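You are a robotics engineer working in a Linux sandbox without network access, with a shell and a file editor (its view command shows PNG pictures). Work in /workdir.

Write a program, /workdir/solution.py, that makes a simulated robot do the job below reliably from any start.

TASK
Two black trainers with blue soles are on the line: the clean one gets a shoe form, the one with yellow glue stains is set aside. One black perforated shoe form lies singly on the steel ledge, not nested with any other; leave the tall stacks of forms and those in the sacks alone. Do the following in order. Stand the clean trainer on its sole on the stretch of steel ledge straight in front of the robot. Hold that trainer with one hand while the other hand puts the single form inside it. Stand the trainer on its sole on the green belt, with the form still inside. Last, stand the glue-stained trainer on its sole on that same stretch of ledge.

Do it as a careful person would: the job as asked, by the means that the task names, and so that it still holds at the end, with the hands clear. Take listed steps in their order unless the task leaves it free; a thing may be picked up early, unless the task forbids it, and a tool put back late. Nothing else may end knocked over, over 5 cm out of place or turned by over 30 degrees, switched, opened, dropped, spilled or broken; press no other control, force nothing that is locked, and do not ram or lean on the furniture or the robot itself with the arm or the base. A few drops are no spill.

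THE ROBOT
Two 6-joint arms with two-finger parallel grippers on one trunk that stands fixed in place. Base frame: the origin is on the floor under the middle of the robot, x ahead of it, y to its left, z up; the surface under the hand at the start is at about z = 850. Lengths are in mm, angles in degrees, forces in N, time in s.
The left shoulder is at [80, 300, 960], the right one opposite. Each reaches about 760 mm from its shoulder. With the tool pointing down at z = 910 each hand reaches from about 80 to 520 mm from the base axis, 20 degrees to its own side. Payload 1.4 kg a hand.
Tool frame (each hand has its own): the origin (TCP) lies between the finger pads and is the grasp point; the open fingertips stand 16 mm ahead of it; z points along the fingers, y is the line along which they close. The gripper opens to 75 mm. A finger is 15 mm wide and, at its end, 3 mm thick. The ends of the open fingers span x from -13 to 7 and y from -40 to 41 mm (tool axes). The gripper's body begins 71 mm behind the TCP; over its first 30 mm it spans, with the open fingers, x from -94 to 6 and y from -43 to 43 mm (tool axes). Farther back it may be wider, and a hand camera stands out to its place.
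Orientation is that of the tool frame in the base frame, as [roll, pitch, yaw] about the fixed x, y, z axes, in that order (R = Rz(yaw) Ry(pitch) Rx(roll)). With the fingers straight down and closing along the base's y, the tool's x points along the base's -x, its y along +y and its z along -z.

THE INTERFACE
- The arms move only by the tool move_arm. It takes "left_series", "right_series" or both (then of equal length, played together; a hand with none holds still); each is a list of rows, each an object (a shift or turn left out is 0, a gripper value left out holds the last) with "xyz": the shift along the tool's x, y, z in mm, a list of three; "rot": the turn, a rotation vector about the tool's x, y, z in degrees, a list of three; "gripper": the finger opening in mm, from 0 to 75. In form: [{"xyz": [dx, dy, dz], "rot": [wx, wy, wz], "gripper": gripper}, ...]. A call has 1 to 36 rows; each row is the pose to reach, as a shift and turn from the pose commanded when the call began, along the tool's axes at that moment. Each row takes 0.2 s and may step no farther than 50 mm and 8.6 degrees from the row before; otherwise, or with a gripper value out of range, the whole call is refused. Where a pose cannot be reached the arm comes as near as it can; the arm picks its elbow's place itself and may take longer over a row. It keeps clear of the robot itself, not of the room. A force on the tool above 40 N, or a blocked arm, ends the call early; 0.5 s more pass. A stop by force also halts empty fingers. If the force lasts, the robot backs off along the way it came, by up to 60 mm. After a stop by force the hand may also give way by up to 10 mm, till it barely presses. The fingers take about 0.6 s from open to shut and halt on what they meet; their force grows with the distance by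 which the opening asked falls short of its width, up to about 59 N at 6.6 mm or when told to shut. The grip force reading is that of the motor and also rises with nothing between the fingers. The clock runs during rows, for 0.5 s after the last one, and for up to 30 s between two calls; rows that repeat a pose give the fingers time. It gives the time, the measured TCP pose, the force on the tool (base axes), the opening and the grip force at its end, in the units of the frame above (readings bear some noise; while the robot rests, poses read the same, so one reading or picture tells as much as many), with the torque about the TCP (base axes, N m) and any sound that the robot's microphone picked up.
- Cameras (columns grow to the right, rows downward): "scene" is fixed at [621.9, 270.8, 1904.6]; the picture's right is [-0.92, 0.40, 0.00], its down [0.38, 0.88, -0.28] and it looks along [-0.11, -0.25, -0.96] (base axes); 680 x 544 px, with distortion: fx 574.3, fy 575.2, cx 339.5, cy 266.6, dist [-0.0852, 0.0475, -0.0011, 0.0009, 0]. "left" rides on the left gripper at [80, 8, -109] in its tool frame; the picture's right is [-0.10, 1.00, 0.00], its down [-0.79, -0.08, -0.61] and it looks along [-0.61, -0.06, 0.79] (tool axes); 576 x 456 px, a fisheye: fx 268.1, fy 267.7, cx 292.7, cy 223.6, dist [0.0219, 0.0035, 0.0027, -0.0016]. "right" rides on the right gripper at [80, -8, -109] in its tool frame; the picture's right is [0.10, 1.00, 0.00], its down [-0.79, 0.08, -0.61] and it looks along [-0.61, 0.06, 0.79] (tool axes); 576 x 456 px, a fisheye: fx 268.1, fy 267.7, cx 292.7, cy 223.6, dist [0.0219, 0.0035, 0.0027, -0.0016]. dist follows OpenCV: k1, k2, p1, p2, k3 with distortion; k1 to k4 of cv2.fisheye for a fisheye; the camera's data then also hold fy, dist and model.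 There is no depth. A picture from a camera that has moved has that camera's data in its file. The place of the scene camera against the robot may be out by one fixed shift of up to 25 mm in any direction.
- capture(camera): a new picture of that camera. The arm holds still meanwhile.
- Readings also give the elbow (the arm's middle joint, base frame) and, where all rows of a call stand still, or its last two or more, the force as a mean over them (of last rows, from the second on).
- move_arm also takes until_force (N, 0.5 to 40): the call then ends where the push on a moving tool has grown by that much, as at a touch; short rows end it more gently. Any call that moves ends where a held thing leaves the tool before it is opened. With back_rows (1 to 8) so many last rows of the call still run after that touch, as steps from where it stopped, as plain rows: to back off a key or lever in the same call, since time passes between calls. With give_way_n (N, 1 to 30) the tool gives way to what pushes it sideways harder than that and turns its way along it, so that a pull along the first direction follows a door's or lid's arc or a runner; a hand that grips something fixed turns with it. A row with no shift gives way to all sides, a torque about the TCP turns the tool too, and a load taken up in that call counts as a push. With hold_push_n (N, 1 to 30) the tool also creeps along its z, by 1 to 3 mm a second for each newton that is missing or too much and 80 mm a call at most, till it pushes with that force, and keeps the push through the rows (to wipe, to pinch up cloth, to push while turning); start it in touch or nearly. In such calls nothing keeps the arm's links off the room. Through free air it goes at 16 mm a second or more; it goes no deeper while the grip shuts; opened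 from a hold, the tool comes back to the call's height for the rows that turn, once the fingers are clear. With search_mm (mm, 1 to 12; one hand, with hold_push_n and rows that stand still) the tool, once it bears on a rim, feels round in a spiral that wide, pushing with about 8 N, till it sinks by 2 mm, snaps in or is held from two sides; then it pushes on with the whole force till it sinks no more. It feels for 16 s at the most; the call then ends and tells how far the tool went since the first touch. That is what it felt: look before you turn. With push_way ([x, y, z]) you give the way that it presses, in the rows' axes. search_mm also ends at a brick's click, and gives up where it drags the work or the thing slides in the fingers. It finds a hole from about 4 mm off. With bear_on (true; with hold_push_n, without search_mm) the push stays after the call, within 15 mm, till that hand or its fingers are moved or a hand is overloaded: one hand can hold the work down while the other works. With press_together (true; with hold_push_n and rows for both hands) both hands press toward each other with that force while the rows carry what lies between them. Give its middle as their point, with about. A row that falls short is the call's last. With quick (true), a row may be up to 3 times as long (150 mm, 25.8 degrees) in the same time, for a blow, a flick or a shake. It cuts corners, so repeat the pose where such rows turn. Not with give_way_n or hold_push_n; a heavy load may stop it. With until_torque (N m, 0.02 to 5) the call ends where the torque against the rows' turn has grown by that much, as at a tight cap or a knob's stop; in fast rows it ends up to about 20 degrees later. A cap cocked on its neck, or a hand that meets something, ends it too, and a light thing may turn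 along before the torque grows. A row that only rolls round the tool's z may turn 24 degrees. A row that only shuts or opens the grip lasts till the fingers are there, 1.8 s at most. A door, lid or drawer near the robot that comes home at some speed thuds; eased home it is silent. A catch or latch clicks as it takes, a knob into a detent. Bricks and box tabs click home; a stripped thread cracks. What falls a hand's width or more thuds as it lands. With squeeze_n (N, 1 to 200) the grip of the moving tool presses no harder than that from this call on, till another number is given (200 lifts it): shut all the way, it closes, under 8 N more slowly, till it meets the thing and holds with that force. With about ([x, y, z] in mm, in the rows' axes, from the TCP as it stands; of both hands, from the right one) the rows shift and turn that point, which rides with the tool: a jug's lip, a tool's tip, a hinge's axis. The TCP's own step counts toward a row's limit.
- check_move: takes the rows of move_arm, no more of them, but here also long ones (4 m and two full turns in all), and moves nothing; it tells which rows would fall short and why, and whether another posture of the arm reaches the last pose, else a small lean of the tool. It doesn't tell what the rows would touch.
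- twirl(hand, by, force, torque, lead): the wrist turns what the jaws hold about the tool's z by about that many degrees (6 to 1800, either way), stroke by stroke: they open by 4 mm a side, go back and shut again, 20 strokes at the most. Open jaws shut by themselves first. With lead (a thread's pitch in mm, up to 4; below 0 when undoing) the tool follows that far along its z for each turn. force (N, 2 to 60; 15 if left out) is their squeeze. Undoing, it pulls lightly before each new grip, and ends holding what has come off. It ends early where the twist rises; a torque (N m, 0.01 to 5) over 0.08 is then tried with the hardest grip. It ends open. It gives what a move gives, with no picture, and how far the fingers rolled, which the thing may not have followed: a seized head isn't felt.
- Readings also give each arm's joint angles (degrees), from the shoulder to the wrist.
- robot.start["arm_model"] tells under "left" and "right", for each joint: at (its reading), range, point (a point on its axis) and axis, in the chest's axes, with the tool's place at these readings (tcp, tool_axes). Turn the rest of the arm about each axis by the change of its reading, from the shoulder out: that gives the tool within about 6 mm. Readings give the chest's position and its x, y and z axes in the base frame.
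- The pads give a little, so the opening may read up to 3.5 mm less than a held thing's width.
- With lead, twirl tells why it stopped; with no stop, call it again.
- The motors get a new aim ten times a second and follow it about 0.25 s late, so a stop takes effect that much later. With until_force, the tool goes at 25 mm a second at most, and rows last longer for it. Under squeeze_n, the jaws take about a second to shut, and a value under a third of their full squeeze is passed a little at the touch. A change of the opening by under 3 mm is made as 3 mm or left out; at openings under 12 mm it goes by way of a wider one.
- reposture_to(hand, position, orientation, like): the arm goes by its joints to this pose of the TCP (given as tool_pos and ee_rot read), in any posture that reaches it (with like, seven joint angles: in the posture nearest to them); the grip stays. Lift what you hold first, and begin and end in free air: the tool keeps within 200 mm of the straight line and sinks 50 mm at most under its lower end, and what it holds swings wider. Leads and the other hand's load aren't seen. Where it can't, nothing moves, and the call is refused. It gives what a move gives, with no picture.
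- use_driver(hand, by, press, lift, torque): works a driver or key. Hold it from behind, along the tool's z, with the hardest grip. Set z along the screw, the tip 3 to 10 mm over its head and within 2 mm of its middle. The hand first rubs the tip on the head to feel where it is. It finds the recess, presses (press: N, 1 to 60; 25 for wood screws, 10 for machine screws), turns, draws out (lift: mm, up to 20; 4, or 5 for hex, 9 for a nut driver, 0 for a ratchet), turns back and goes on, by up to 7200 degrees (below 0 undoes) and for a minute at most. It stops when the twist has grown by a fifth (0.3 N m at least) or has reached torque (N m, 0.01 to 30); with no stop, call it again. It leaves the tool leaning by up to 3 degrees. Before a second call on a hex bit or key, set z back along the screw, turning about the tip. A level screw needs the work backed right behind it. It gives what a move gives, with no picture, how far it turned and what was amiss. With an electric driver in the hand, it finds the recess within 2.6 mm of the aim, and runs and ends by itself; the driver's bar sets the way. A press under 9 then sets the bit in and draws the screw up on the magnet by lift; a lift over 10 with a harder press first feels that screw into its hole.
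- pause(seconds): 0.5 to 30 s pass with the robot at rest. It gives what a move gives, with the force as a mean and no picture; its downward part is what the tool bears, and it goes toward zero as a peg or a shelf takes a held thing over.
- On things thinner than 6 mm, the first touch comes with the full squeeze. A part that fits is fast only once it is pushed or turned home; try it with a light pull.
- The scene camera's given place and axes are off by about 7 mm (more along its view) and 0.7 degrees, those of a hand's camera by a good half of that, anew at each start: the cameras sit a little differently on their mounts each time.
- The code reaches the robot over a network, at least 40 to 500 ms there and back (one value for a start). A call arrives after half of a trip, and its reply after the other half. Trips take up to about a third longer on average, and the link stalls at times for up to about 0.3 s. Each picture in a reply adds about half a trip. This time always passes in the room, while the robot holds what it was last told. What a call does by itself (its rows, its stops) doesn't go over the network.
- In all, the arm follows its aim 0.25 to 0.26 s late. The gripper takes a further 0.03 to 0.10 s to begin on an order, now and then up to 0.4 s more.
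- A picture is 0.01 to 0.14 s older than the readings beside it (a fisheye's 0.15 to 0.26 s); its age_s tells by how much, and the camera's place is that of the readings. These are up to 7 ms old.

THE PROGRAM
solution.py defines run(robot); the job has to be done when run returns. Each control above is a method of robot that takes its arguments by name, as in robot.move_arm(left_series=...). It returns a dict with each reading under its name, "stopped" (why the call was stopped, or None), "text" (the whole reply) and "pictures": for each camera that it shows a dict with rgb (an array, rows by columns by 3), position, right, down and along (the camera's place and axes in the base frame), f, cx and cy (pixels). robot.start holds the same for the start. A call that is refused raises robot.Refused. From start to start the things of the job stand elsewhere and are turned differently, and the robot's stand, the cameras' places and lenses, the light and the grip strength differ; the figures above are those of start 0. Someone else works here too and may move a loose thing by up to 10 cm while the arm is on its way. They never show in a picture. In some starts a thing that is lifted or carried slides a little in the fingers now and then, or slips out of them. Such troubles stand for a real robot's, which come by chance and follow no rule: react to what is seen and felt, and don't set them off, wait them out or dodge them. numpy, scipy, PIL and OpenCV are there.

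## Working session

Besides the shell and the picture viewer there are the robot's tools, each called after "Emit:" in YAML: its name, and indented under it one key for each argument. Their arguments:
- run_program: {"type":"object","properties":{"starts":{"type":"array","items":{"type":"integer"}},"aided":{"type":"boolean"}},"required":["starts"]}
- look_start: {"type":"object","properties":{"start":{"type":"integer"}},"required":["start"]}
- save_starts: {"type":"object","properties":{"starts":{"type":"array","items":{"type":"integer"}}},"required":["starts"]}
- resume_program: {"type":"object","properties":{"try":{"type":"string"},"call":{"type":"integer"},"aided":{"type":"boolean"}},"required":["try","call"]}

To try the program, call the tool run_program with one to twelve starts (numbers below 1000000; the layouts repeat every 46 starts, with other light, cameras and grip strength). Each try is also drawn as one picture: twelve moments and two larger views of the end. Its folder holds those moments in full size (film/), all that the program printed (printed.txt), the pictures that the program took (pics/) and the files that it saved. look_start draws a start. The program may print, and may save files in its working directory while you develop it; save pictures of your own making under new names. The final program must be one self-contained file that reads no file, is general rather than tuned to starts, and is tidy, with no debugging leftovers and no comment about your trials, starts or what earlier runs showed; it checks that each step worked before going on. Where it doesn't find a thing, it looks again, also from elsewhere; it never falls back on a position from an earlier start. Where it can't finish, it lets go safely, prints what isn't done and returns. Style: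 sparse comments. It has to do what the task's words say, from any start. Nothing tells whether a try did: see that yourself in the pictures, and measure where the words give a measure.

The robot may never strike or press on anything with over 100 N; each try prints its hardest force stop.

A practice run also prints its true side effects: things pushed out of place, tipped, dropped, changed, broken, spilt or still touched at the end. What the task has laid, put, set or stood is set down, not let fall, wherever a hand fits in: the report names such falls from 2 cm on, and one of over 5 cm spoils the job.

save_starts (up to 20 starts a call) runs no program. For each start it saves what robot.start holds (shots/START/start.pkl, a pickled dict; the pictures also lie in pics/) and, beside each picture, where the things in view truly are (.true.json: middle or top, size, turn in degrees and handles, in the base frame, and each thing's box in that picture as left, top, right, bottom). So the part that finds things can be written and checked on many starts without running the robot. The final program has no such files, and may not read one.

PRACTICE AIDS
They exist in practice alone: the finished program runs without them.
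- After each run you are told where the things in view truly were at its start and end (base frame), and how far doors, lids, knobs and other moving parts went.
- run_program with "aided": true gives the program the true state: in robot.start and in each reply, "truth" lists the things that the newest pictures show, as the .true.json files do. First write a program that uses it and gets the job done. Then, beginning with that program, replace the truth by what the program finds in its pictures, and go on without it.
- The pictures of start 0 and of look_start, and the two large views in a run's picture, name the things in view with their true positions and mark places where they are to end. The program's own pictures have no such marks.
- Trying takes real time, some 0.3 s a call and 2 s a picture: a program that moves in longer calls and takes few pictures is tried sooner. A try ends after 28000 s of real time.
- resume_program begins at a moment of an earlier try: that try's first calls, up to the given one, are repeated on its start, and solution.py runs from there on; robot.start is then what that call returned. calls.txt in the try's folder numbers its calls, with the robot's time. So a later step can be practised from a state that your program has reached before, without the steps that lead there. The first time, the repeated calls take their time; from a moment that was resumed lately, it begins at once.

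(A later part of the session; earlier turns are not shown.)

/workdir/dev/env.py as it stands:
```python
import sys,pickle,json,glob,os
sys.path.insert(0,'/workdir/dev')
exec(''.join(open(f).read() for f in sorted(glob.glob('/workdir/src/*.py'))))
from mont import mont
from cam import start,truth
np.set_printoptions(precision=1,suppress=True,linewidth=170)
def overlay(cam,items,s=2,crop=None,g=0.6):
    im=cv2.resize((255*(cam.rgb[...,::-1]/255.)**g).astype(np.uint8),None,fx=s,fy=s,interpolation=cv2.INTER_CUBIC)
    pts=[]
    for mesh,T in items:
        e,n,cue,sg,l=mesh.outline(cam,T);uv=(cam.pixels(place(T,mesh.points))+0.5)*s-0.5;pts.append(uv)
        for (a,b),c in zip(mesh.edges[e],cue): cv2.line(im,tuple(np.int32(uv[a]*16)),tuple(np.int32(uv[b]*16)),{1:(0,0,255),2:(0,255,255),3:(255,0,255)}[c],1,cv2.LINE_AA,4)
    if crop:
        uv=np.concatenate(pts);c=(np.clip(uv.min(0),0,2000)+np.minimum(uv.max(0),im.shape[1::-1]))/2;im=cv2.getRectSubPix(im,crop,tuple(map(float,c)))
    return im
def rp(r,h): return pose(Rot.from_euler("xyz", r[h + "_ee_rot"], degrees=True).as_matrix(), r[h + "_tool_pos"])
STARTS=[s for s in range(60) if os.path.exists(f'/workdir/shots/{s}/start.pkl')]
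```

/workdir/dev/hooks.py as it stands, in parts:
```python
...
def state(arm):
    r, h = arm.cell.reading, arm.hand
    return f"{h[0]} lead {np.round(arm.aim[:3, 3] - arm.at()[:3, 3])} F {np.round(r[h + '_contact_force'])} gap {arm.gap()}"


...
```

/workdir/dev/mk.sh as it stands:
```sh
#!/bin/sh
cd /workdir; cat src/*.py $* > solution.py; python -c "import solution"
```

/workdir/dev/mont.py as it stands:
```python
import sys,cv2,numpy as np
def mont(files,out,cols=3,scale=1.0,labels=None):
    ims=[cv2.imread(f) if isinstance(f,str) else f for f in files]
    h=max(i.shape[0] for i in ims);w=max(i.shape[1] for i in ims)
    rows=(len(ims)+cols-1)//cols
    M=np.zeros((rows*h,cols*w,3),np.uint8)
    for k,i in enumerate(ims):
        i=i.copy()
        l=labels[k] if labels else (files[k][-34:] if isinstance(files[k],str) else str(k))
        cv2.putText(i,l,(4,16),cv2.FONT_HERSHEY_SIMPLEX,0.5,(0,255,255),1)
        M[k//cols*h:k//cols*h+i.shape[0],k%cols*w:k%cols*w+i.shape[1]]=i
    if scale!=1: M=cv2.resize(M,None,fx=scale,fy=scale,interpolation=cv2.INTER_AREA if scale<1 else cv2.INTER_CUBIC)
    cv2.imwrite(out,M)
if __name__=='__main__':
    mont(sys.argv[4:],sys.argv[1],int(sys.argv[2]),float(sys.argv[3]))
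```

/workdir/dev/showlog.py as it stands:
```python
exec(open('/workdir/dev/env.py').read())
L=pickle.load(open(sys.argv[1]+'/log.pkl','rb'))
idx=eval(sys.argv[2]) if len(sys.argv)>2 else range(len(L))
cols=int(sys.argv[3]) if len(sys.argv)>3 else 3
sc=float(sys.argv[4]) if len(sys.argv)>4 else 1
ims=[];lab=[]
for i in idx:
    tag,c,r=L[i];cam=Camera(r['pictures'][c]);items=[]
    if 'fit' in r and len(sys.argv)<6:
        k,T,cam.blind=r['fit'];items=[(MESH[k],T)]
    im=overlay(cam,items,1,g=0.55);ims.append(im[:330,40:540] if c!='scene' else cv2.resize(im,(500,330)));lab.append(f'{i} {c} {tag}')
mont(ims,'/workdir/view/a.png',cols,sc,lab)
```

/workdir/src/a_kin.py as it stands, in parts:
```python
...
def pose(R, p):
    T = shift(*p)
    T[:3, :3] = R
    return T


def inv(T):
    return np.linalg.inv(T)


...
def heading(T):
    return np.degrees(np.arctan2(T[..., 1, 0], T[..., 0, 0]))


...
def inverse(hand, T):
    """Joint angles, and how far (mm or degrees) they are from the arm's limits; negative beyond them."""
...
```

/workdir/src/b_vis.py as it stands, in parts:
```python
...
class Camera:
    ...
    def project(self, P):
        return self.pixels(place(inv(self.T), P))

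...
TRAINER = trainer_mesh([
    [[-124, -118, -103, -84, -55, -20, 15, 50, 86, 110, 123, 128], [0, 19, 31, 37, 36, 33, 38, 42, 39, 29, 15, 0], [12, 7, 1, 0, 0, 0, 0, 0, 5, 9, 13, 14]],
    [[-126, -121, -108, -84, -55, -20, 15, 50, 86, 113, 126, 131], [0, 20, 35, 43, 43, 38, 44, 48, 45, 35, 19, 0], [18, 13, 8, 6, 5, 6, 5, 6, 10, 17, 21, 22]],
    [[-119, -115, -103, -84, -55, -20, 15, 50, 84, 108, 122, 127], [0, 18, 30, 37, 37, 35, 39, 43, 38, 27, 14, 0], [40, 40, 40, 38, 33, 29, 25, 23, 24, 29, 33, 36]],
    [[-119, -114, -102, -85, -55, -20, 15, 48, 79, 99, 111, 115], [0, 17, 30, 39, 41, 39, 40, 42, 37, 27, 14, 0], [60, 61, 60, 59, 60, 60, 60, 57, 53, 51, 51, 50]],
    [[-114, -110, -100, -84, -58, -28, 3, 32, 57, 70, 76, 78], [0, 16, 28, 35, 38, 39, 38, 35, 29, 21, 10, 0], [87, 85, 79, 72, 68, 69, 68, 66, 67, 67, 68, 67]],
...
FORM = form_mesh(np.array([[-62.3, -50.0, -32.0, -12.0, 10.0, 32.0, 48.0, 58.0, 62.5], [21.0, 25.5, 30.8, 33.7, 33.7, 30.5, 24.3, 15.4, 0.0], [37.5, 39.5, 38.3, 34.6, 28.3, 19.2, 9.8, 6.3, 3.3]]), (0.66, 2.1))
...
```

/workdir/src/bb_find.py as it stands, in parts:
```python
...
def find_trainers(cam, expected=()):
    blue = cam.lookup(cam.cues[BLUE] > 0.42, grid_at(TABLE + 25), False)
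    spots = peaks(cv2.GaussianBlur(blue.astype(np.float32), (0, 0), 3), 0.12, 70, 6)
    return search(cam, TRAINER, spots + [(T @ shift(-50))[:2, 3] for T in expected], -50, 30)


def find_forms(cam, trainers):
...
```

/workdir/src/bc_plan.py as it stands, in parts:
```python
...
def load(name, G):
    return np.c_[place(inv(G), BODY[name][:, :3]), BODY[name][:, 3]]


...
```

```bash
cd /workdir; dev/lg 022_start37 | grep -n "" | sed -n '/UNDER True/,$p' | cut -c1-200 | head -70
```

```text
82: 264 171 UNDER True
83: 269 175 TRUE form in -27 1 41 h90 t0 z872 | c.ngue -13
84: 269 175 tongue#35 [-12 2 3] l lead [0 0 4] F [1 -0 -2] gap 75.0
85: 270 176 letgo r lead [1 -0 -1] F [-2 -2 -0] gap 13.9
86: 290 184 TRUE clean 374 222 905 h90 t0 z850 | form in -26 1 41 h90 t0 z872
87: 290 184 world clean 380,225,89 | stained 796,-96,-69
88: 290 184 SNAP move
89: 290 184 MOVE clean right wall0/45 542,120,30 3.0
90: 304 188 look#37 clean 0.63 [8.4 -2.3 2.8 11.1 10.4 -4.9 -1.2] tcp [-75.5 44.8 130.9] lead [-0 2 -1]
91: 309 193 look#38 clean 0.79 [8.4 -2.5 0.7 13.3 -0.9 -2.8 1.5] tcp [-47.6 37.6 99.7] lead [-2 -1 3]
92: 315 198 TRUE form in -26 0 41 h90 t0 z872
93: 315 198 look#39 clean 0.61 [5.8 -1.8 0.6 9.3 1 -6.6 0.3] tcp [-39.4 39.7 64.4] lead [2 -12 -17]
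94: 320 203 TRUE form in -31 -1 41 h95 t0 z872
95: 320 203 look#40 clean 0.73 [5.3 -1.8 0.9 9.5 1.4 -0.1 -0.2] tcp [-48.5 38.9 62.8] lead [6 -16 -10]
96: 322 205 taken r lead [6 -12 -8] F [-1 2 1] gap 5.4
97: 330 210 followed r lead [9 4 10] F [-2 -2 -2] gap 4.8
98: 330 211 TRUE clean 513 133 935 h32 t2 z874 | form in -32 -1 49 h36 t2 z900 | c.ngue -15.4
99: 337 216 letgo r lead [8 3 -15] F [0 1 7] gap 4.8
100: 354 223 TRUE clean 524 137 905 h32 t0 z850 | form in -32 -0 41 h36 t0 z872
101: 354 223 world clean 531,138,32 | stained 796,-96,-69
102: 354 223 SNAP move
103: 354 223 MOVE clean left tab0/22 782,270,30 1.9
104: 365 227 look#43 clean 0.78 [-1.7 -3.7 -0.5 0.7 2.6 8.5 -0.5] tcp [-193.6 -3.8 123.4] lead [1 -2 0]
105: 370 231 look#44 clean 0.85 [-0.7 -4.8 -0.7 1.3 1 0.8 0 ] tcp [-153.3 1.6 115.2] lead [-1 2 2]
106: 373 234 look#45 clean 0.92 [-0.5 -4.8 -1 2.6 -0.3 -0.9 0.3] tcp [-130.5 3.4 106 ] lead [-1 1 2]
107: 376 236 taken l lead [-1 3 2] F [2 -5 0] gap 13.8
108: 383 239 followed l lead [7 4 11] F [-10 3 -3] gap 13.8
109: 383 240 TRUE clean 761 260 907 h30 t3 z845 | form in -33 -1 49 h34 t3 z871
110: 387 244 letgo l lead [4 4 -0] F [1 -2 1] gap 13.8
111: 396 250 TRUE clean 771 264 903 h30 t0 z848 | form in -33 -1 41 h34 t0 z870
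112: 396 250 world clean 779,263,30 | stained 796,-96,-69
113: 396 250 SNAP move
114: 396 250 MOVE stained right tab78/4 462,60,-75 7.0
115: 414 255 TRUE s.ngue -21.4 | s.dial 0
116: 414 255 look#48 stained 0.54 [1.6 -6.8 0.1 17.9 21.2 -5.7 -1.3] tcp [-152.5 -87.6 144.2] lead [3 -2 -3]
117: 417 256 STOPPED stopped in row 6 (right hand): the arm was blocked; the commanded pose is now the measured one
118: 418 257 SETBACK the right arm stopped: stopped in row 6 (right hand): the arm was blocked; the commanded pose is now the measured one
119: 418 257 taken r lead [4 -0 28] F [2 2 -2] gap 39.8
120: 418 257 letgo r lead [4 -0 28] F [2 2 -2] gap 39.8
121: 420 258 STOPPED stopped in row 1 (right hand): the arm was blocked; the commanded pose is now the measured one
122: 420 259 SETBACK the right arm stopped: stopped in row 1 (right hand): the arm was blocked; the commanded pose is now the measured one
123: 420 259 letgo r lead [-4 -2 -24] F [0 0 3] gap 39.8
124: 437 266 TRUE stained 793 -92 903 h-67 t0 z848
125: 437 266 world clean 779,263,30 | stained 797,-94,-68
126: 437 266 SNAP move
127: 437 266 MOVE stained right tab78/4 462,60,-75 8.3
128: 454 271 TRUE s.ngue -19.6
129: 454 271 look#50 stained 0.51 [1.5 -7.1 0.5 17.4 19.9 -5.3 -1.5] tcp [-151.6 -88.4 143.5] lead [4 -1 -2]
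130: 458 272 STOPPED stopped in row 6 (right hand): the arm was blocked; the commanded pose is now the measured one
131: 458 273 SETBACK the right arm stopped: stopped in row 6 (right hand): the arm was blocked; the commanded pose is now the measured one
132: 458 273 taken r lead [-2 -2 -18] F [-2 -0 2] gap 39.8
133: 458 273 letgo r lead [-2 -2 -18] F [-2 -0 2] gap 39.8
134: 473 280 TRUE stained 793 -91 903 h-67 t0 z848
135: 473 280 world clean 779,263,30 | stained 798,-94,-68
136: 473 280 SNAP move
137: 473 280 MOVE stained right tab90/4 462,60,-75 9.4
138: 489 285 look#52 stained 0.67 [0.8 -9 4.2 17.4 14.9 -3.3 -3.7] tcp [-130.7 -89.4 144 ] lead [3 -2 -3]
139: 494 287 STOPPED stopped in row 2 (right hand): the arm was blocked; the commanded pose is now the measured one
140: 495 288 SETBACK the right arm stopped: stopped in row 2 (right hand): the arm was blocked; the commanded pose is now the measured one
141: 495 288 taken r lead [-5 -3 -45] F [-0 -1 3] gap 39.8
142: 495 288 letgo r lead [-5 -3 -45] F [-0 -1 3] gap 39.8
143: 510 295 world clean 779,263,30 | stained 798,-93,-68
144: 510 295 SNAP move
145: 510 295 MOVE stained right tab78/4 462,60,-75 10.5
146: 527 300 look#54 stained 0.63 [1.4 -6.3 1.1 18.9 18.7 -5 -1.8] tcp [-148.5 -86.8 144.4] lead [2 0 -2]
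147: 531 302 STOPPED stopped in row 2 (right hand): the arm was blocked; the commanded pose is now the measured one
148: 532 303 SETBACK the right arm stopped: stopped in row 2 (right hand): the arm was blocked; the commanded pose is now the measured one
149: 532 303 taken r lead [-3 -2 -23] F [3 1 0] gap 39.8
150: 532 303 letgo r lead [-3 -2 -23] F [3 1 0] gap 39.8
151: 534 304 STOPPED stopped in row 1 (right hand): the arm was blocked; the commanded pose is now the measured one
```

```bash
cd /workdir; dev/lg 022_start7 | grep -E "MOVE|FILL|SETBACK|UNDER|world|look.*clean 0\.[0-3]|STOP" | cut -c1-170 | head -80
```

```text
 58 39 world form 461,-66,30 | clean 737,81,-34 | stained 782,-249,102
 58 39 MOVE form right form0/80 500,-275,105 2.1
 70 43 SETBACK the form is not where it was
 76 46 world form 478,11,32 | clean 738,81,-34 | stained 782,-249,102
 76 46 MOVE form right form0/52 460,55,105 2.9
 104 63 SETBACK the right hand has no hold on the form
 115 70 world form 579,31,4 | clean 738,81,-34 | stained 782,-249,102
 115 70 MOVE form left form0/52 380,-65,-75 3.7
 172 105 world form 402,-38,-77 | clean 738,81,-34 | stained 782,-249,102
 172 105 MOVE form right form180/65 500,-275,105 1.9
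 218 134 world form 513,-273,105 | clean 738,81,-34 | stained 782,-249,102
 218 134 MOVE clean right tab90/4 380,-185,-90 6.0
 269 166 world form 514,-272,104 | clean 422,-159,-78 | stained 782,-249,102
 269 166 MOVE clean left wall0/45 380,-185,-90 1.0
 318 198 world form 514,-271,105 | clean 395,-181,-98 | stained 782,-249,102
 318 198 FILL right form-0/89 tab0/24
 388 244 SETBACK the clean is not where it was
 429 263 world form 512,-269,105 | clean 396,-181,-98 | stained 782,-249,102
 429 263 FILL right form-0/89 tab0/24
 497 309 SETBACK the clean is not where it was
 535 327 world form 509,-267,105 | clean 396,-182,-99 | stained 782,-249,102
 535 327 FILL right form-0/82 tab0/24
 600 369 SETBACK the clean is not where it was
 600 369 look#68 clean 0.03 [1.1 -1.8 1.6 -0.9 -13.6 -3.1 -0.7] tcp [-47.5 15.4 189.7] lead [-2 2 4]
 639 387 world form 510,-268,105 | clean 395,-182,-99 | stained 782,-249,102
 639 387 FILL right form-0/82 tab0/24
 707 430 SETBACK the clean is not where it was
 707 430 look#78 clean 0.11 [0.8 -1.5 1.7 0.4 -10.5 -1.8 -0.8] tcp [-45.8 12.3 191 ] lead [-2 1 3]
 746 448 world form 509,-267,106 | clean 395,-182,-99 | stained 782,-249,102
 746 448 FILL right form-0/89 tab0/24
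 816 495 SETBACK the clean is not where it was
 857 514 world form 510,-264,106 | clean 394,-182,-100 | stained 782,-249,102
 857 514 FILL right form-0/89 tab0/24
 919 553 SETBACK the clean is not where it was
 957 571 world form 509,-264,106 | clean 395,-181,-100 | stained 782,-249,102
 957 571 FILL right form-0/82 tab0/24
1023 612 SETBACK the clean is not where it was
1023 612 look#109 clean 0.39 [-0.4 2.7 -2.4 7.7 16.2 -3.4 1.1] tcp [-44.3 -12.1 198.5] lead [-3 1 3]
1064 631 world form 509,-263,107 | clean 394,-181,-101 | stained 782,-249,102
1064 631 FILL right form-0/89 tab0/24
1161 706 UNDER True
1184 719 world clean 394,-182,-102 | stained 782,-249,102
1184 719 MOVE clean left wall0/45 580,85,15 2.9
1241 757 world clean 586,105,14 | stained 782,-249,102
1241 757 MOVE clean right tab0/10 780,55,15 1.5
1280 784 world clean 782,64,17 | stained 782,-249,102
1280 784 MOVE stained right dial-110/16 580,-185,135 4.3
1326 817 world clean 782,64,17 | stained 573,-199,135
1326 817 MOVE stained right wall180/53 440,-35,-105 1.4
1375 852 world clean 782,64,17 | stained 435,-40,-109
```

```bash
cd /workdir; dev/lg 022_start7 FILL | head -36 | cut -c1-170; python dev/showlog.py runs/022_start37 "[48,49,52]" 3 0.9; cp view/a.png view/b.png;  python dev/showlog.py runs/022_start7 "[46,47,48,68,78,109]" 3 0.9
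```

```text
 318 198 FILL right form-0/89 tab0/24
 335 203 look#38 clean 0.61 [-1.5 -2.6 -0.6 -8.7 -9.9 -11.2 1.5] tcp [-182.9 10.7 110.2] lead [1 3 -4]
 340 208 look#39 clean 0.72 [-1.2 -2.8 -0.4 -11.1 -2.9 -2.5 0.2] tcp [-155.7 0.8 101.6] lead [0 -2 6]
 342 211 look#40 clean 0.79 [-1.1 -3 -0.4 -11.5 0.1 0.2 -0 ] tcp [-152 -1.3 104.4] lead [0 -2 9]
 347 216 look#41 clean 0.74 [-1 -2.9 -0.7 -11.5 -1.3 0.3 0.3] tcp [-131.6 0.9 100.6] lead [0 -0 -5]
 350 218 taken l lead [-0 -0 -5] F [-1 1 0] gap 13.9
 356 222 TRUE clean 390 -182 905 h-99 t0 z850 | form in 71 129 19 h104 t0 z850
 356 222 look#42 form 0.98 [-0.2 0.9 -3 0.4 -10.9 -0.3 1.9] tcp [-22 -9.5 75.5] lead [1 -1 -3]
 361 227 look#43 form 0.94 [-0.2 1.9 -3.2 0.2 -1.4 0.4 0.1] tcp [-21.9 -2.2 44.2] lead [1 0 2]
 365 231 look#44 form 0.96 [0.3 2.3 -3.3 -0.3 0.4 1.3 0.1] tcp [-21.4 0.1 38.2] lead [0 1 7]
 368 234 look#45 form 0.97 [0.9 2.7 -3.5 -0.4 0.4 1 0.1] tcp [-20.7 1.3 18.3] lead [1 1 3]
 370 236 taken r lead [1 1 3] F [3 0 -0] gap 66.0
 373 239 TRUE form in 71 128 58 h104 t0 z888
 373 239 inhand 1.00 [-2.2 2.4 3.3 -0.9 1.8 -0.5] [-21 0.1 18.3]
 387 242 SNAP insert
 388 244 TRUE form in -0 -11 177 h-101 t36 z972
 388 244 inhand 0.87 [0.2 -2.7 -0.8 -2.8 -0.1 -0.2] [-17.3 0.1 19.3]
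 388 244 SETBACK the clean is not where it was
 388 244 look#47 clean 0.49 [0.1 0.1 -1.2 7.3 22.9 -13.7 0.1] tcp [-52 -21.2 197.3] lead [-3 2 2]
 404 250 letgo r lead [-3 -2 -6] F [3 0 3] gap 66.0
 408 254 letgo l lead [-0 -0 -5] F [-0 0 2] gap 13.9
 429 263 TRUE form in 69 126 19 h105 t0 z850
 429 263 world form 512,-269,105 | clean 396,-181,-98 | stained 782,-249,102
 429 263 SNAP put_in
 429 263 FILL right form-0/89 tab0/24
 444 268 look#49 clean 0.63 [-1.6 -2.8 -0.5 -7.9 -9.6 -10.8 1.4] tcp [-184.1 7.5 109.9] lead [3 1 -3]
 448 272 look#50 clean 0.86 [-1.5 -2.8 -0.4 -10.2 -3.4 -3.2 0.3] tcp [-155.8 3.1 102.6] lead [-1 -0 -4]
 452 277 look#51 clean 0.72 [-1.3 -2.6 -0.5 -11 0.1 0.5 0 ] tcp [-151.3 -1.2 107.4] lead [1 -0 7]
 458 282 look#52 clean 0.74 [-1.1 -2.8 -0.7 -11.2 -1.7 -0.3 0.3] tcp [-132.2 0.2 100.4] lead [0 -0 -7]
 460 284 taken l lead [-1 0 -6] F [1 0 3] gap 13.9
 467 288 look#53 form 1.00 [-0.3 0.8 -2.9 0.5 -10.7 -0.1 1.9] tcp [-21.6 -9.8 75.1] lead [0 -1 -3]
 472 293 look#54 form 0.95 [0.3 1.7 -3.2 -0.1 -1.2 0.8 0.2] tcp [-22 -2.8 44.3] lead [1 0 4]
 475 296 look#55 form 0.95 [0.4 2.3 -3.3 -0.3 0.2 1.1 0.1] tcp [-21.3 0.6 37.5] lead [1 1 5]
 478 299 look#56 form 0.95 [0.8 2.5 -3.4 -0.3 0.5 0.4 0.1] tcp [-21 1.1 18.3] lead [1 2 2]
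 480 301 taken r lead [1 1 2] F [2 -0 0] gap 66.0
 483 304 TRUE form in 69 126 56 h104 t0 z887
```

View /workdir/view/a.png

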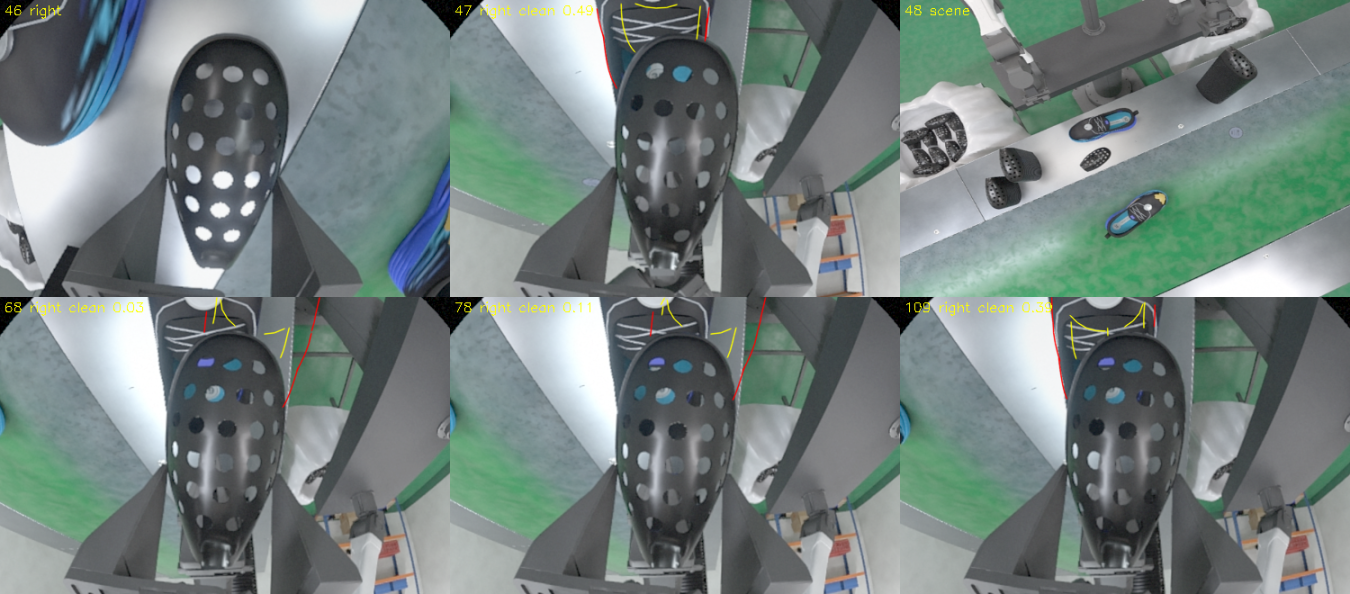

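View /workdir/view/b.png

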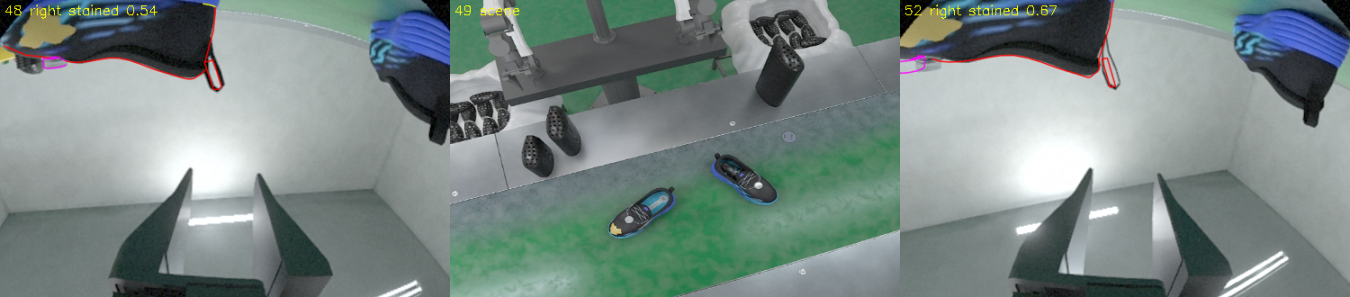

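```bash
cd /workdir; ls runs/022_start37; sed -n 250,262p runs/022_start37/calls.txt | cut -c1-400; cat > /tmp/a.py <<'E'
exec(open('/workdir/dev/env.py').read())
L=pickle.load(open('runs/022_start37/log.pkl','rb'))
for i in (48,52):
    r=L[i][2];print([k for k in r]); print(r.get('text','')[:600])
    cam=Camera(r['pictures']['right']);
    side=-1
    right, along = np.array([-0.097 * side, 0.995, -0.001]), np.array([-0.609, -0.060 * side, 0.791])
    axes = Rot.from_matrix(np.c_[right, np.cross(along, right), along]).as_matrix()
    T=cam.T@inv(pose(axes, [80, 7.9 * side, -109.4]));print(T,inverse('right',T))
E
python /tmp/a.py
```

```text
calls.txt
film
film.png
log.pkl
log.txt
pics
printed.txt
snaps.pkl
solution.py
state.pkl
250 396.8 s capture
251 406.0 s move_arm
252 411.6 s move_arm
253 412.7 s move_arm
254 414.0 s pause
255 414.3 s capture
256 417.0 s move_arm
257 418.0 s reposture_to
258 419.5 s move_arm
259 420.5 s reposture_to
260 421.5 s move_arm
261 423.8 s move_arm
262 425.4 s move_arm
['stopped', 'text', 'taken', 'truth', 'pictures', 'fit']
taken
[[ -0.1  -0.2   1.  682.9]
 [ -0.    1.    0.2  11.5]
 [ -1.   -0.   -0.1 976.3]
 [  0.    0.    0.    1. ]] (array([ 31.5,  52.8,  70. , -28.2, -21.6,   1.4]), np.float64(59.78178742268632))
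['stopped', 'text', 'taken', 'truth', 'pictures', 'fit']
taken
[[ -0.1  -0.4   0.9 686.3]
 [ -0.    0.9   0.4  -1.4]
 [ -1.    0.   -0.1 976.6]
 [  0.    0.    0.    1. ]] (array([ 26.3,  50.1,  75.1, -31.2,  -3.7,   0.4]), np.float64(56.82323878952438))
```

```bash
cd /workdir; dev/lg 022_start39 | grep -vE "SNAP" | cut -c1-190 | sed -n '1,200p' | grep -nE "MOVE|FILL|SETBACK|world|TRUE (clean|stained)|STOP|followed" | head -50
```

```text
1: 0 0 TRUE clean 762 92 903 h80 t0 z848 | form 419 69 869 h1 t0 z850 | stained 802 -166 903 h172 t0 z848
4: 24 17 world form 424,69,1 | clean 767,93,81 | stained 807,-166,172
5: 24 17 MOVE form right form0/65 497,-225,90 2.7
9: 48 31 SETBACK the right hand has no hold on the form
13: 58 38 world form 489,74,3 | clean 767,93,81 | stained 807,-166,172
14: 58 38 MOVE form left form0/65 377,-45,-90 3.0
19: 84 56 STOPPED stopped in row 1 (left hand): the held thing left the tool; the commanded pose is now the measured one
20: 84 57 SETBACK the left arm stopped: stopped in row 1 (left hand): the held thing left the tool; the commanded pose is now the measured one
24: 95 64 world form 558,73,3 | clean 767,93,81 | stained 807,-166,172
25: 95 64 MOVE form left form0/65 377,-45,-90 3.2
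32: 127 85 followed l lead [-2 -2 -0] F [0 0 -1] gap 61.4
36: 143 97 world form 370,-53,-93 | clean 767,93,81 | stained 807,-166,172
37: 143 97 MOVE clean right tab-78/4 437,-45,135 7.5
45: 169 113 followed r lead [-3 2 13] F [5 2 -2] gap 10.0
46: 169 114 TRUE clean 503 -5 920 h121 t47 z846 | form in 29 142 23 h-94 t0 z850 | c.ngue -16.2
48: 183 124 TRUE clean 544 18 905 h123 t0 z850 | form 366 -53 869 h-94 t0 z850
49: 183 124 world form 370,-53,-93 | clean 550,18,124 | stained 807,-166,172
50: 183 124 MOVE clean right dial-140/25 557,-75,-165 4.3
51: 196 128 SETBACK the clean is not where it was
54: 201 130 world form 370,-53,-93 | clean 550,18,124 | stained 807,-166,172
55: 201 130 MOVE clean left dial-150/25 517,45,120 4.7
58: 223 143 TRUE clean 546 17 906 h123 t2 z847 | c.ngue -24.7
60: 227 148 TRUE clean 544 17 905 h123 t0 z850
63: 231 151 followed l lead [-3 4 -0] F [4 -3 -1] gap 24.1
64: 231 152 TRUE clean 513 41 905 h122 t0 z850 | c.dial 3 | c.ngue -20.7
66: 244 162 TRUE clean 508 47 905 h122 t0 z850
67: 244 162 world form 370,-53,-93 | clean 513,47,122 | stained 807,-166,172
68: 244 162 MOVE clean left wall180/53 437,-75,135 2.7
73: 272 179 followed l lead [2 -4 6] F [1 0 -1] gap 4.8
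74: 272 180 TRUE clean 429 -74 944 h138 t4 z883 | form in 41 80 -14 h-88 t0 z850
76: 289 191 TRUE clean 442 -63 918 h135 t26 z846 | form in 39 103 23 h-87 t0 z850
78: 306 202 SETBACK did not find: form
79: 306 202 world form 370,-53,-93 | clean 436,-74,135 | stained 807,-166,172
81: 330 214 SETBACK did not find: form
82: 330 214 world form 370,-53,-93 | clean 436,-74,135 | stained 807,-166,172
84: 355 226 SETBACK did not find: form
85: 355 226 world form 370,-53,-93 | clean 436,-74,135 | stained 807,-166,172
87: 379 238 SETBACK did not find: form
88: 379 238 world form 370,-53,-93 | clean 436,-74,135 | stained 807,-166,172
90: 403 250 SETBACK did not find: form
91: 403 250 world form 370,-53,-93 | clean 436,-74,135 | stained 807,-166,172
93: 427 262 SETBACK did not find: form
94: 427 262 world form 370,-53,-93 | clean 436,-74,135 | stained 807,-166,172
96: 452 274 SETBACK did not find: form
97: 452 274 world form 370,-53,-93 | clean 436,-74,135 | stained 807,-166,172
99: 476 286 SETBACK did not find: form
100: 476 286 world form 370,-53,-93 | clean 436,-74,135 | stained 807,-166,172
102: 500 298 SETBACK did not find: form
103: 500 298 world form 370,-53,-93 | clean 436,-74,135 | stained 807,-166,172
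105: 525 310 SETBACK did not find: form
```

```bash
cd /workdir; ls runs/022_start37/film; tail -5 runs/022_start37/printed.txt | cut -c1-300; dev/lg 022_start37 | tail -22 | cut -c1-170; for r in runs/02[12]_*; do grep -A4 -E "MOVE.*(tab-?[789][08]/4|dial.*/1[16])" $r/log.txt | grep -E "MOVE|look#" | head -2 | cut -c1-130 | sed 's/  */ /g' ; done
```

```text
00_0s.png
01_36s.png
02_72s.png
03_118s.png
04_159s.png
05_221s.png
06_290s.png
07_373s.png
08_461s.png
09_539s.png
10_599s.png
11_664s.png
Setback: the right arm stopped: stopped in row 6 (right hand): the arm was blocked; the commanded pose is now the measured one
Setback: the right arm stopped: stopped in row 1 (right hand): the arm was blocked; the commanded pose is now the measured one
Setback: the right arm stopped: stopped in row 1 (right hand): the arm was blocked (hand on something outside); the commanded pose is now the measured one
Not done: stand the stained trainer on the ledge
real s 978 calls 362 {'move_arm': 739, 'reposture_to': 13, 'pause': 88, 'capture': 68}
 599 333 MOVE stained right tab78/4 462,60,-75 12.5
 616 338 look#58 stained 0.54 [1.4 -6.8 1 17.9 20.5 -5.3 -1.8] tcp [-150.9 -88.4 143.8] lead [3 -1 -3]
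 621 341 STOPPED stopped in row 4 (right hand): the arm was blocked; the commanded pose is now the measured one
 622 342 SETBACK the right arm stopped: stopped in row 4 (right hand): the arm was blocked; the commanded pose is now the measured one
 622 342 taken r lead [-0 1 -3] F [-5 -2 0] gap 39.8
 622 342 letgo r lead [-0 1 -3] F [-5 -2 0] gap 39.8
 626 345 STOPPED stopped in row 3 (right hand): the arm was blocked; the commanded pose is now the measured one
 628 346 SETBACK the right arm stopped: stopped in row 3 (right hand): the arm was blocked; the commanded pose is now the measured one
 628 346 letgo r lead [4 3 18] F [-9 -6 -2] gap 39.8
 639 351 world clean 779,263,30 | stained 798,-94,-68
 639 351 SNAP move
 639 351 MOVE stained right tab90/4 462,60,-75 13.4
 655 356 look#60 stained 0.68 [0.2 -8.4 4.5 17.6 15.3 -3.3 -3.9] tcp [-129.7 -91.7 141.4] lead [4 -1 -0]
 658 357 STOPPED stopped in row 6 (right hand): the arm was blocked; the commanded pose is now the measured one
 659 358 SETBACK the right arm stopped: stopped in row 6 (right hand): the arm was blocked; the commanded pose is now the measured one
 659 358 taken r lead [1 0 3] F [2 1 -3] gap 39.8
 659 358 letgo r lead [1 0 3] F [2 1 -3] gap 39.8
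 660 359 STOPPED stopped in row 1 (right hand): the arm was blocked; the commanded pose is now the measured one
 661 360 SETBACK the right arm stopped: stopped in row 1 (right hand): the arm was blocked; the commanded pose is now the measured one
 661 360 letgo r lead [-8 -4 -41] F [0 0 3] gap 39.8
 663 361 STOPPED stopped in row 1 (right hand): the arm was blocked (hand on something outside); the commanded pose is now the measured one
 664 362 SETBACK the right arm stopped: stopped in row 1 (right hand): the arm was blocked (hand on something outside); the commanded pose is now the measured one
 139 105 MOVE clean left dial175/16 557,45,180 4.4
 150 109 look#19 clean 0.65 [ 3.6 -1.8 1.1 16. 4.8 -0.1 -0.6] tcp [118.3 -7.4 129.8] lead [ 2. -1. -1.]
 70 49 MOVE clean left dial135/11 584,215,-135 4.5
 81 53 look#9 clean 0.73 [-1. 2.7 -0.4 -6.4 -9.5 0. 0. ] tcp [ 88.1 -45.3 108.2] lead [ 3. -3. -2.]
 67 46 MOVE clean left tab78/4 633,-10,-60 6.1
 79 50 look#8 clean 0.78 [ 2.1 3.3 -1. -7.8 -13. 3.2 1.2] tcp [-129.8 -54.9 119.1] lead [ 2. 0. -3.]
 71 46 MOVE clean right tab78/4 635,25,-30 5.8
 82 50 look#8 clean 0.72 [ 1.9 5.7 0.1 -11.7 -4.3 -1.2 0.1] tcp [-134.9 -63.5 116. ] lead [ 0. 3. -4.]
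 77 46 MOVE clean left dial-120/11 556,135,165 9.5
 96 51 look#8 clean 0.76 [ 0.4 3.4 0.1 -10.1 -12.8 -0.9 0.1] tcp [ 73.7 52.4 106.7] lead [ 2. 2. -4.]
 443 238 MOVE stained right dial-100/16 461,10,120 3.6
 458 242 look#48 stained 0.69 [-1.8 -2.4 -0.7 8.2 0.5 -0.8 0.5] tcp [ 59.4 64.4 123.4] lead [ 2. 2. -3.]
 77 48 MOVE clean left dial110/11 518,-45,-120 10.9
 93 53 look#8 clean 0.64 [ 1.6 0.2 -1.4 -3.7 -8. -1.2 0.8] tcp [ 70.6 -58.7 113.9] lead [ 2. 3. -5.]
 71 49 MOVE clean left tab78/4 433,-160,-90 5.8
 86 54 look#9 clean 0.73 [ 2.2 3.2 -1.2 -7.9 -14.2 4.8 1.3] tcp [-124.4 -53.9 123.5] lead [-1. 3. -8.]
 396 250 MOVE stained right tab78/4 462,60,-75 7.0
 414 255 look#48 stained 0.54 [ 1.6 -6.8 0.1 17.9 21.2 -5.7 -1.3] tcp [-152.5 -87.6 144.2] lead [ 3. -2. -3.]
 143 97 MOVE clean right tab-78/4 437,-45,135 7.5
 156 101 look#18 clean 0.70 [ -3.9 3.5 -0.7 -24.3 -13.8 2.6 -1.1] tcp [-143.7 49.1 101.5] lead [ 1. 3. -2.]
 218 134 MOVE clean right tab90/4 380,-185,-90 6.0
 231 138 look#27 clean 0.80 [ 2.5 5.6 -0.4 -12.2 -7.4 2.7 0.1] tcp [-115.7 -67. 112.8] lead [-0. 4. -2.]
```

```bash
cd /workdir; python -c "
import cv2
a=cv2.imread('runs/022_start37/film.png');print(a.shape)
h=a.shape[0];cv2.imwrite('view/a.png',cv2.resize(a[int(h*0.58):],None,fx=0.8,fy=0.8))"; cat dev/res.py
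```

```text
(1000, 1280, 3)
"""python dev/res.py RUN CALL [extra.py]: builds solution.py that resumes at that snapshot"""
import sys,pickle,base64,zlib,subprocess
run,call=sys.argv[1],int(sys.argv[2])
blob=base64.b64encode(zlib.compress(pickle.load(open(f'/workdir/runs/{run}/snaps.pkl','rb'))[call])).decode()
open('/workdir/dev/_res.py','w').write(f'''
import base64, zlib
def real_run(robot):
    cell, method, args = restore(robot, zlib.decompress(base64.b64decode("{blob}")))
    try:
        getattr(cell, method)(*args)
    except Setback as e:
        print("Setback", e)
        cell.recover()
    cell.work()
''')
subprocess.run(['/workdir/dev/mk.sh','dev/hooks.py','dev/_res.py',*sys.argv[3:]])
```

View /workdir/view/a.png

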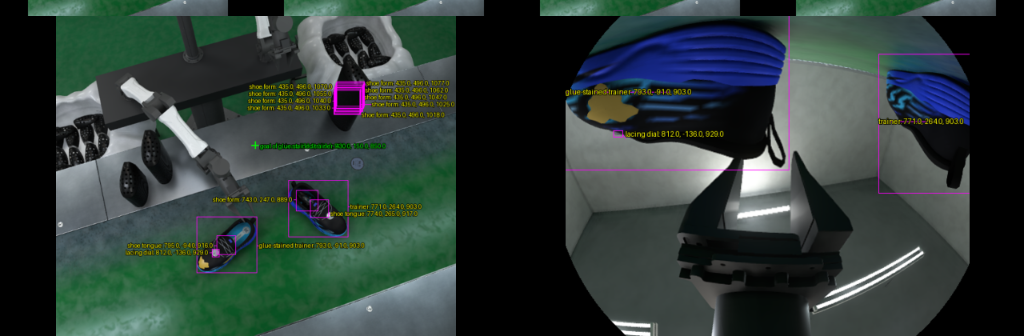

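```bash
cd /workdir; grep -hE "left the tool|has slid|SOUND" runs/02[012]_*/log.txt | grep -v SETBACK.*arm.stopped | cut -c1-110 | head; cat > dev/t_near.py <<'E'
exec(open('/workdir/dev/env.py').read())
ims=[];lab=[]
for run in '022_start13','022_start39','022_start43':
    L=pickle.load(open(f'runs/{run}/log.pkl','rb'));S=pickle.load(open(f'runs/{run}/state.pkl','rb'))
    r=[r for t,c,r in L if c=='scene'][-1];cam=Camera(r['pictures']['scene'])
    tr=[T for s,T in find_trainers(cam) if s>0.75]
    fo=find_forms(cam,tr)
    print(run,{k:(T[:2,3],heading(T)) for k,T in S['true'].items()},[(round(s,2),T[:2,3],round(float(heading(T)))) for s,T in fo])
    F=S['true']['form'];uv=cam.project([F[:3,3]])[0]
    im=overlay(cam,[(TRAINER,inv(cam.T)@T) for T in tr]+[(FORM,inv(cam.T)@T) for s,T in fo[:1]],3)
    ims.append(cv2.getRectSubPix(im,(450,400),tuple(map(float,uv*3))));lab.append(run)
mont(ims,'/workdir/view/a.png',3,1,lab)
E
python dev/t_near.py
```

```text
  48  34 STOPPED stopped in row 1 (left hand): the held thing left the tool; the commanded pose is now the mea
 373 285 STOPPED stopped in row 4 (right hand): the held thing left the tool; the commanded pose is now the me
  84  56 STOPPED stopped in row 1 (left hand): the held thing left the tool; the commanded pose is now the mea
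022_start13 {'clean': (array([455., 215.]), np.float64(166.0)), 'form': (array([438., 302.]), np.float64(157.0)), 'stained': (array([ 720., -205.]), np.float64(157.0))} [(np.float64(1.07), array([419.6, 317.8]), 157), (np.float64(1.01), array([ 494.6, -521.1]), -9), (np.float64(0.93), array([ 408.2, -350.7]), -8), (np.float64(0.83), array([416.8, 412.7]), -165), (np.float64(0.71), array([ 455.9, -430.9]), 71)]
022_start39 {'clean': (array([442., -63.]), np.float64(135.0)), 'form': (array([ 342., -108.]), np.float64(-87.0)), 'stained': (array([ 802., -166.]), np.float64(172.0))} [(np.float64(1.0), array([348.7, -45.8]), -72), (np.float64(0.87), array([458.9, 311. ]), 58), (np.float64(0.82), array([ 410.8, -480.5]), 169), (np.float64(0.79), array([ 432.3, -103.6]), -175)]
022_start43 {'clean': (array([ 409., -153.]), np.float64(-76.0)), 'form': (array([ 499., -282.]), np.float64(107.0)), 'stained': (array([ 834., -204.]), np.float64(-7.0))} [(np.float64(1.29), array([ 506.5, -298. ]), 105), (np.float64(1.03), array([441.8, 306.4]), -10), (np.float64(0.86), array([ 430.3, -462.4]), -9)]
```

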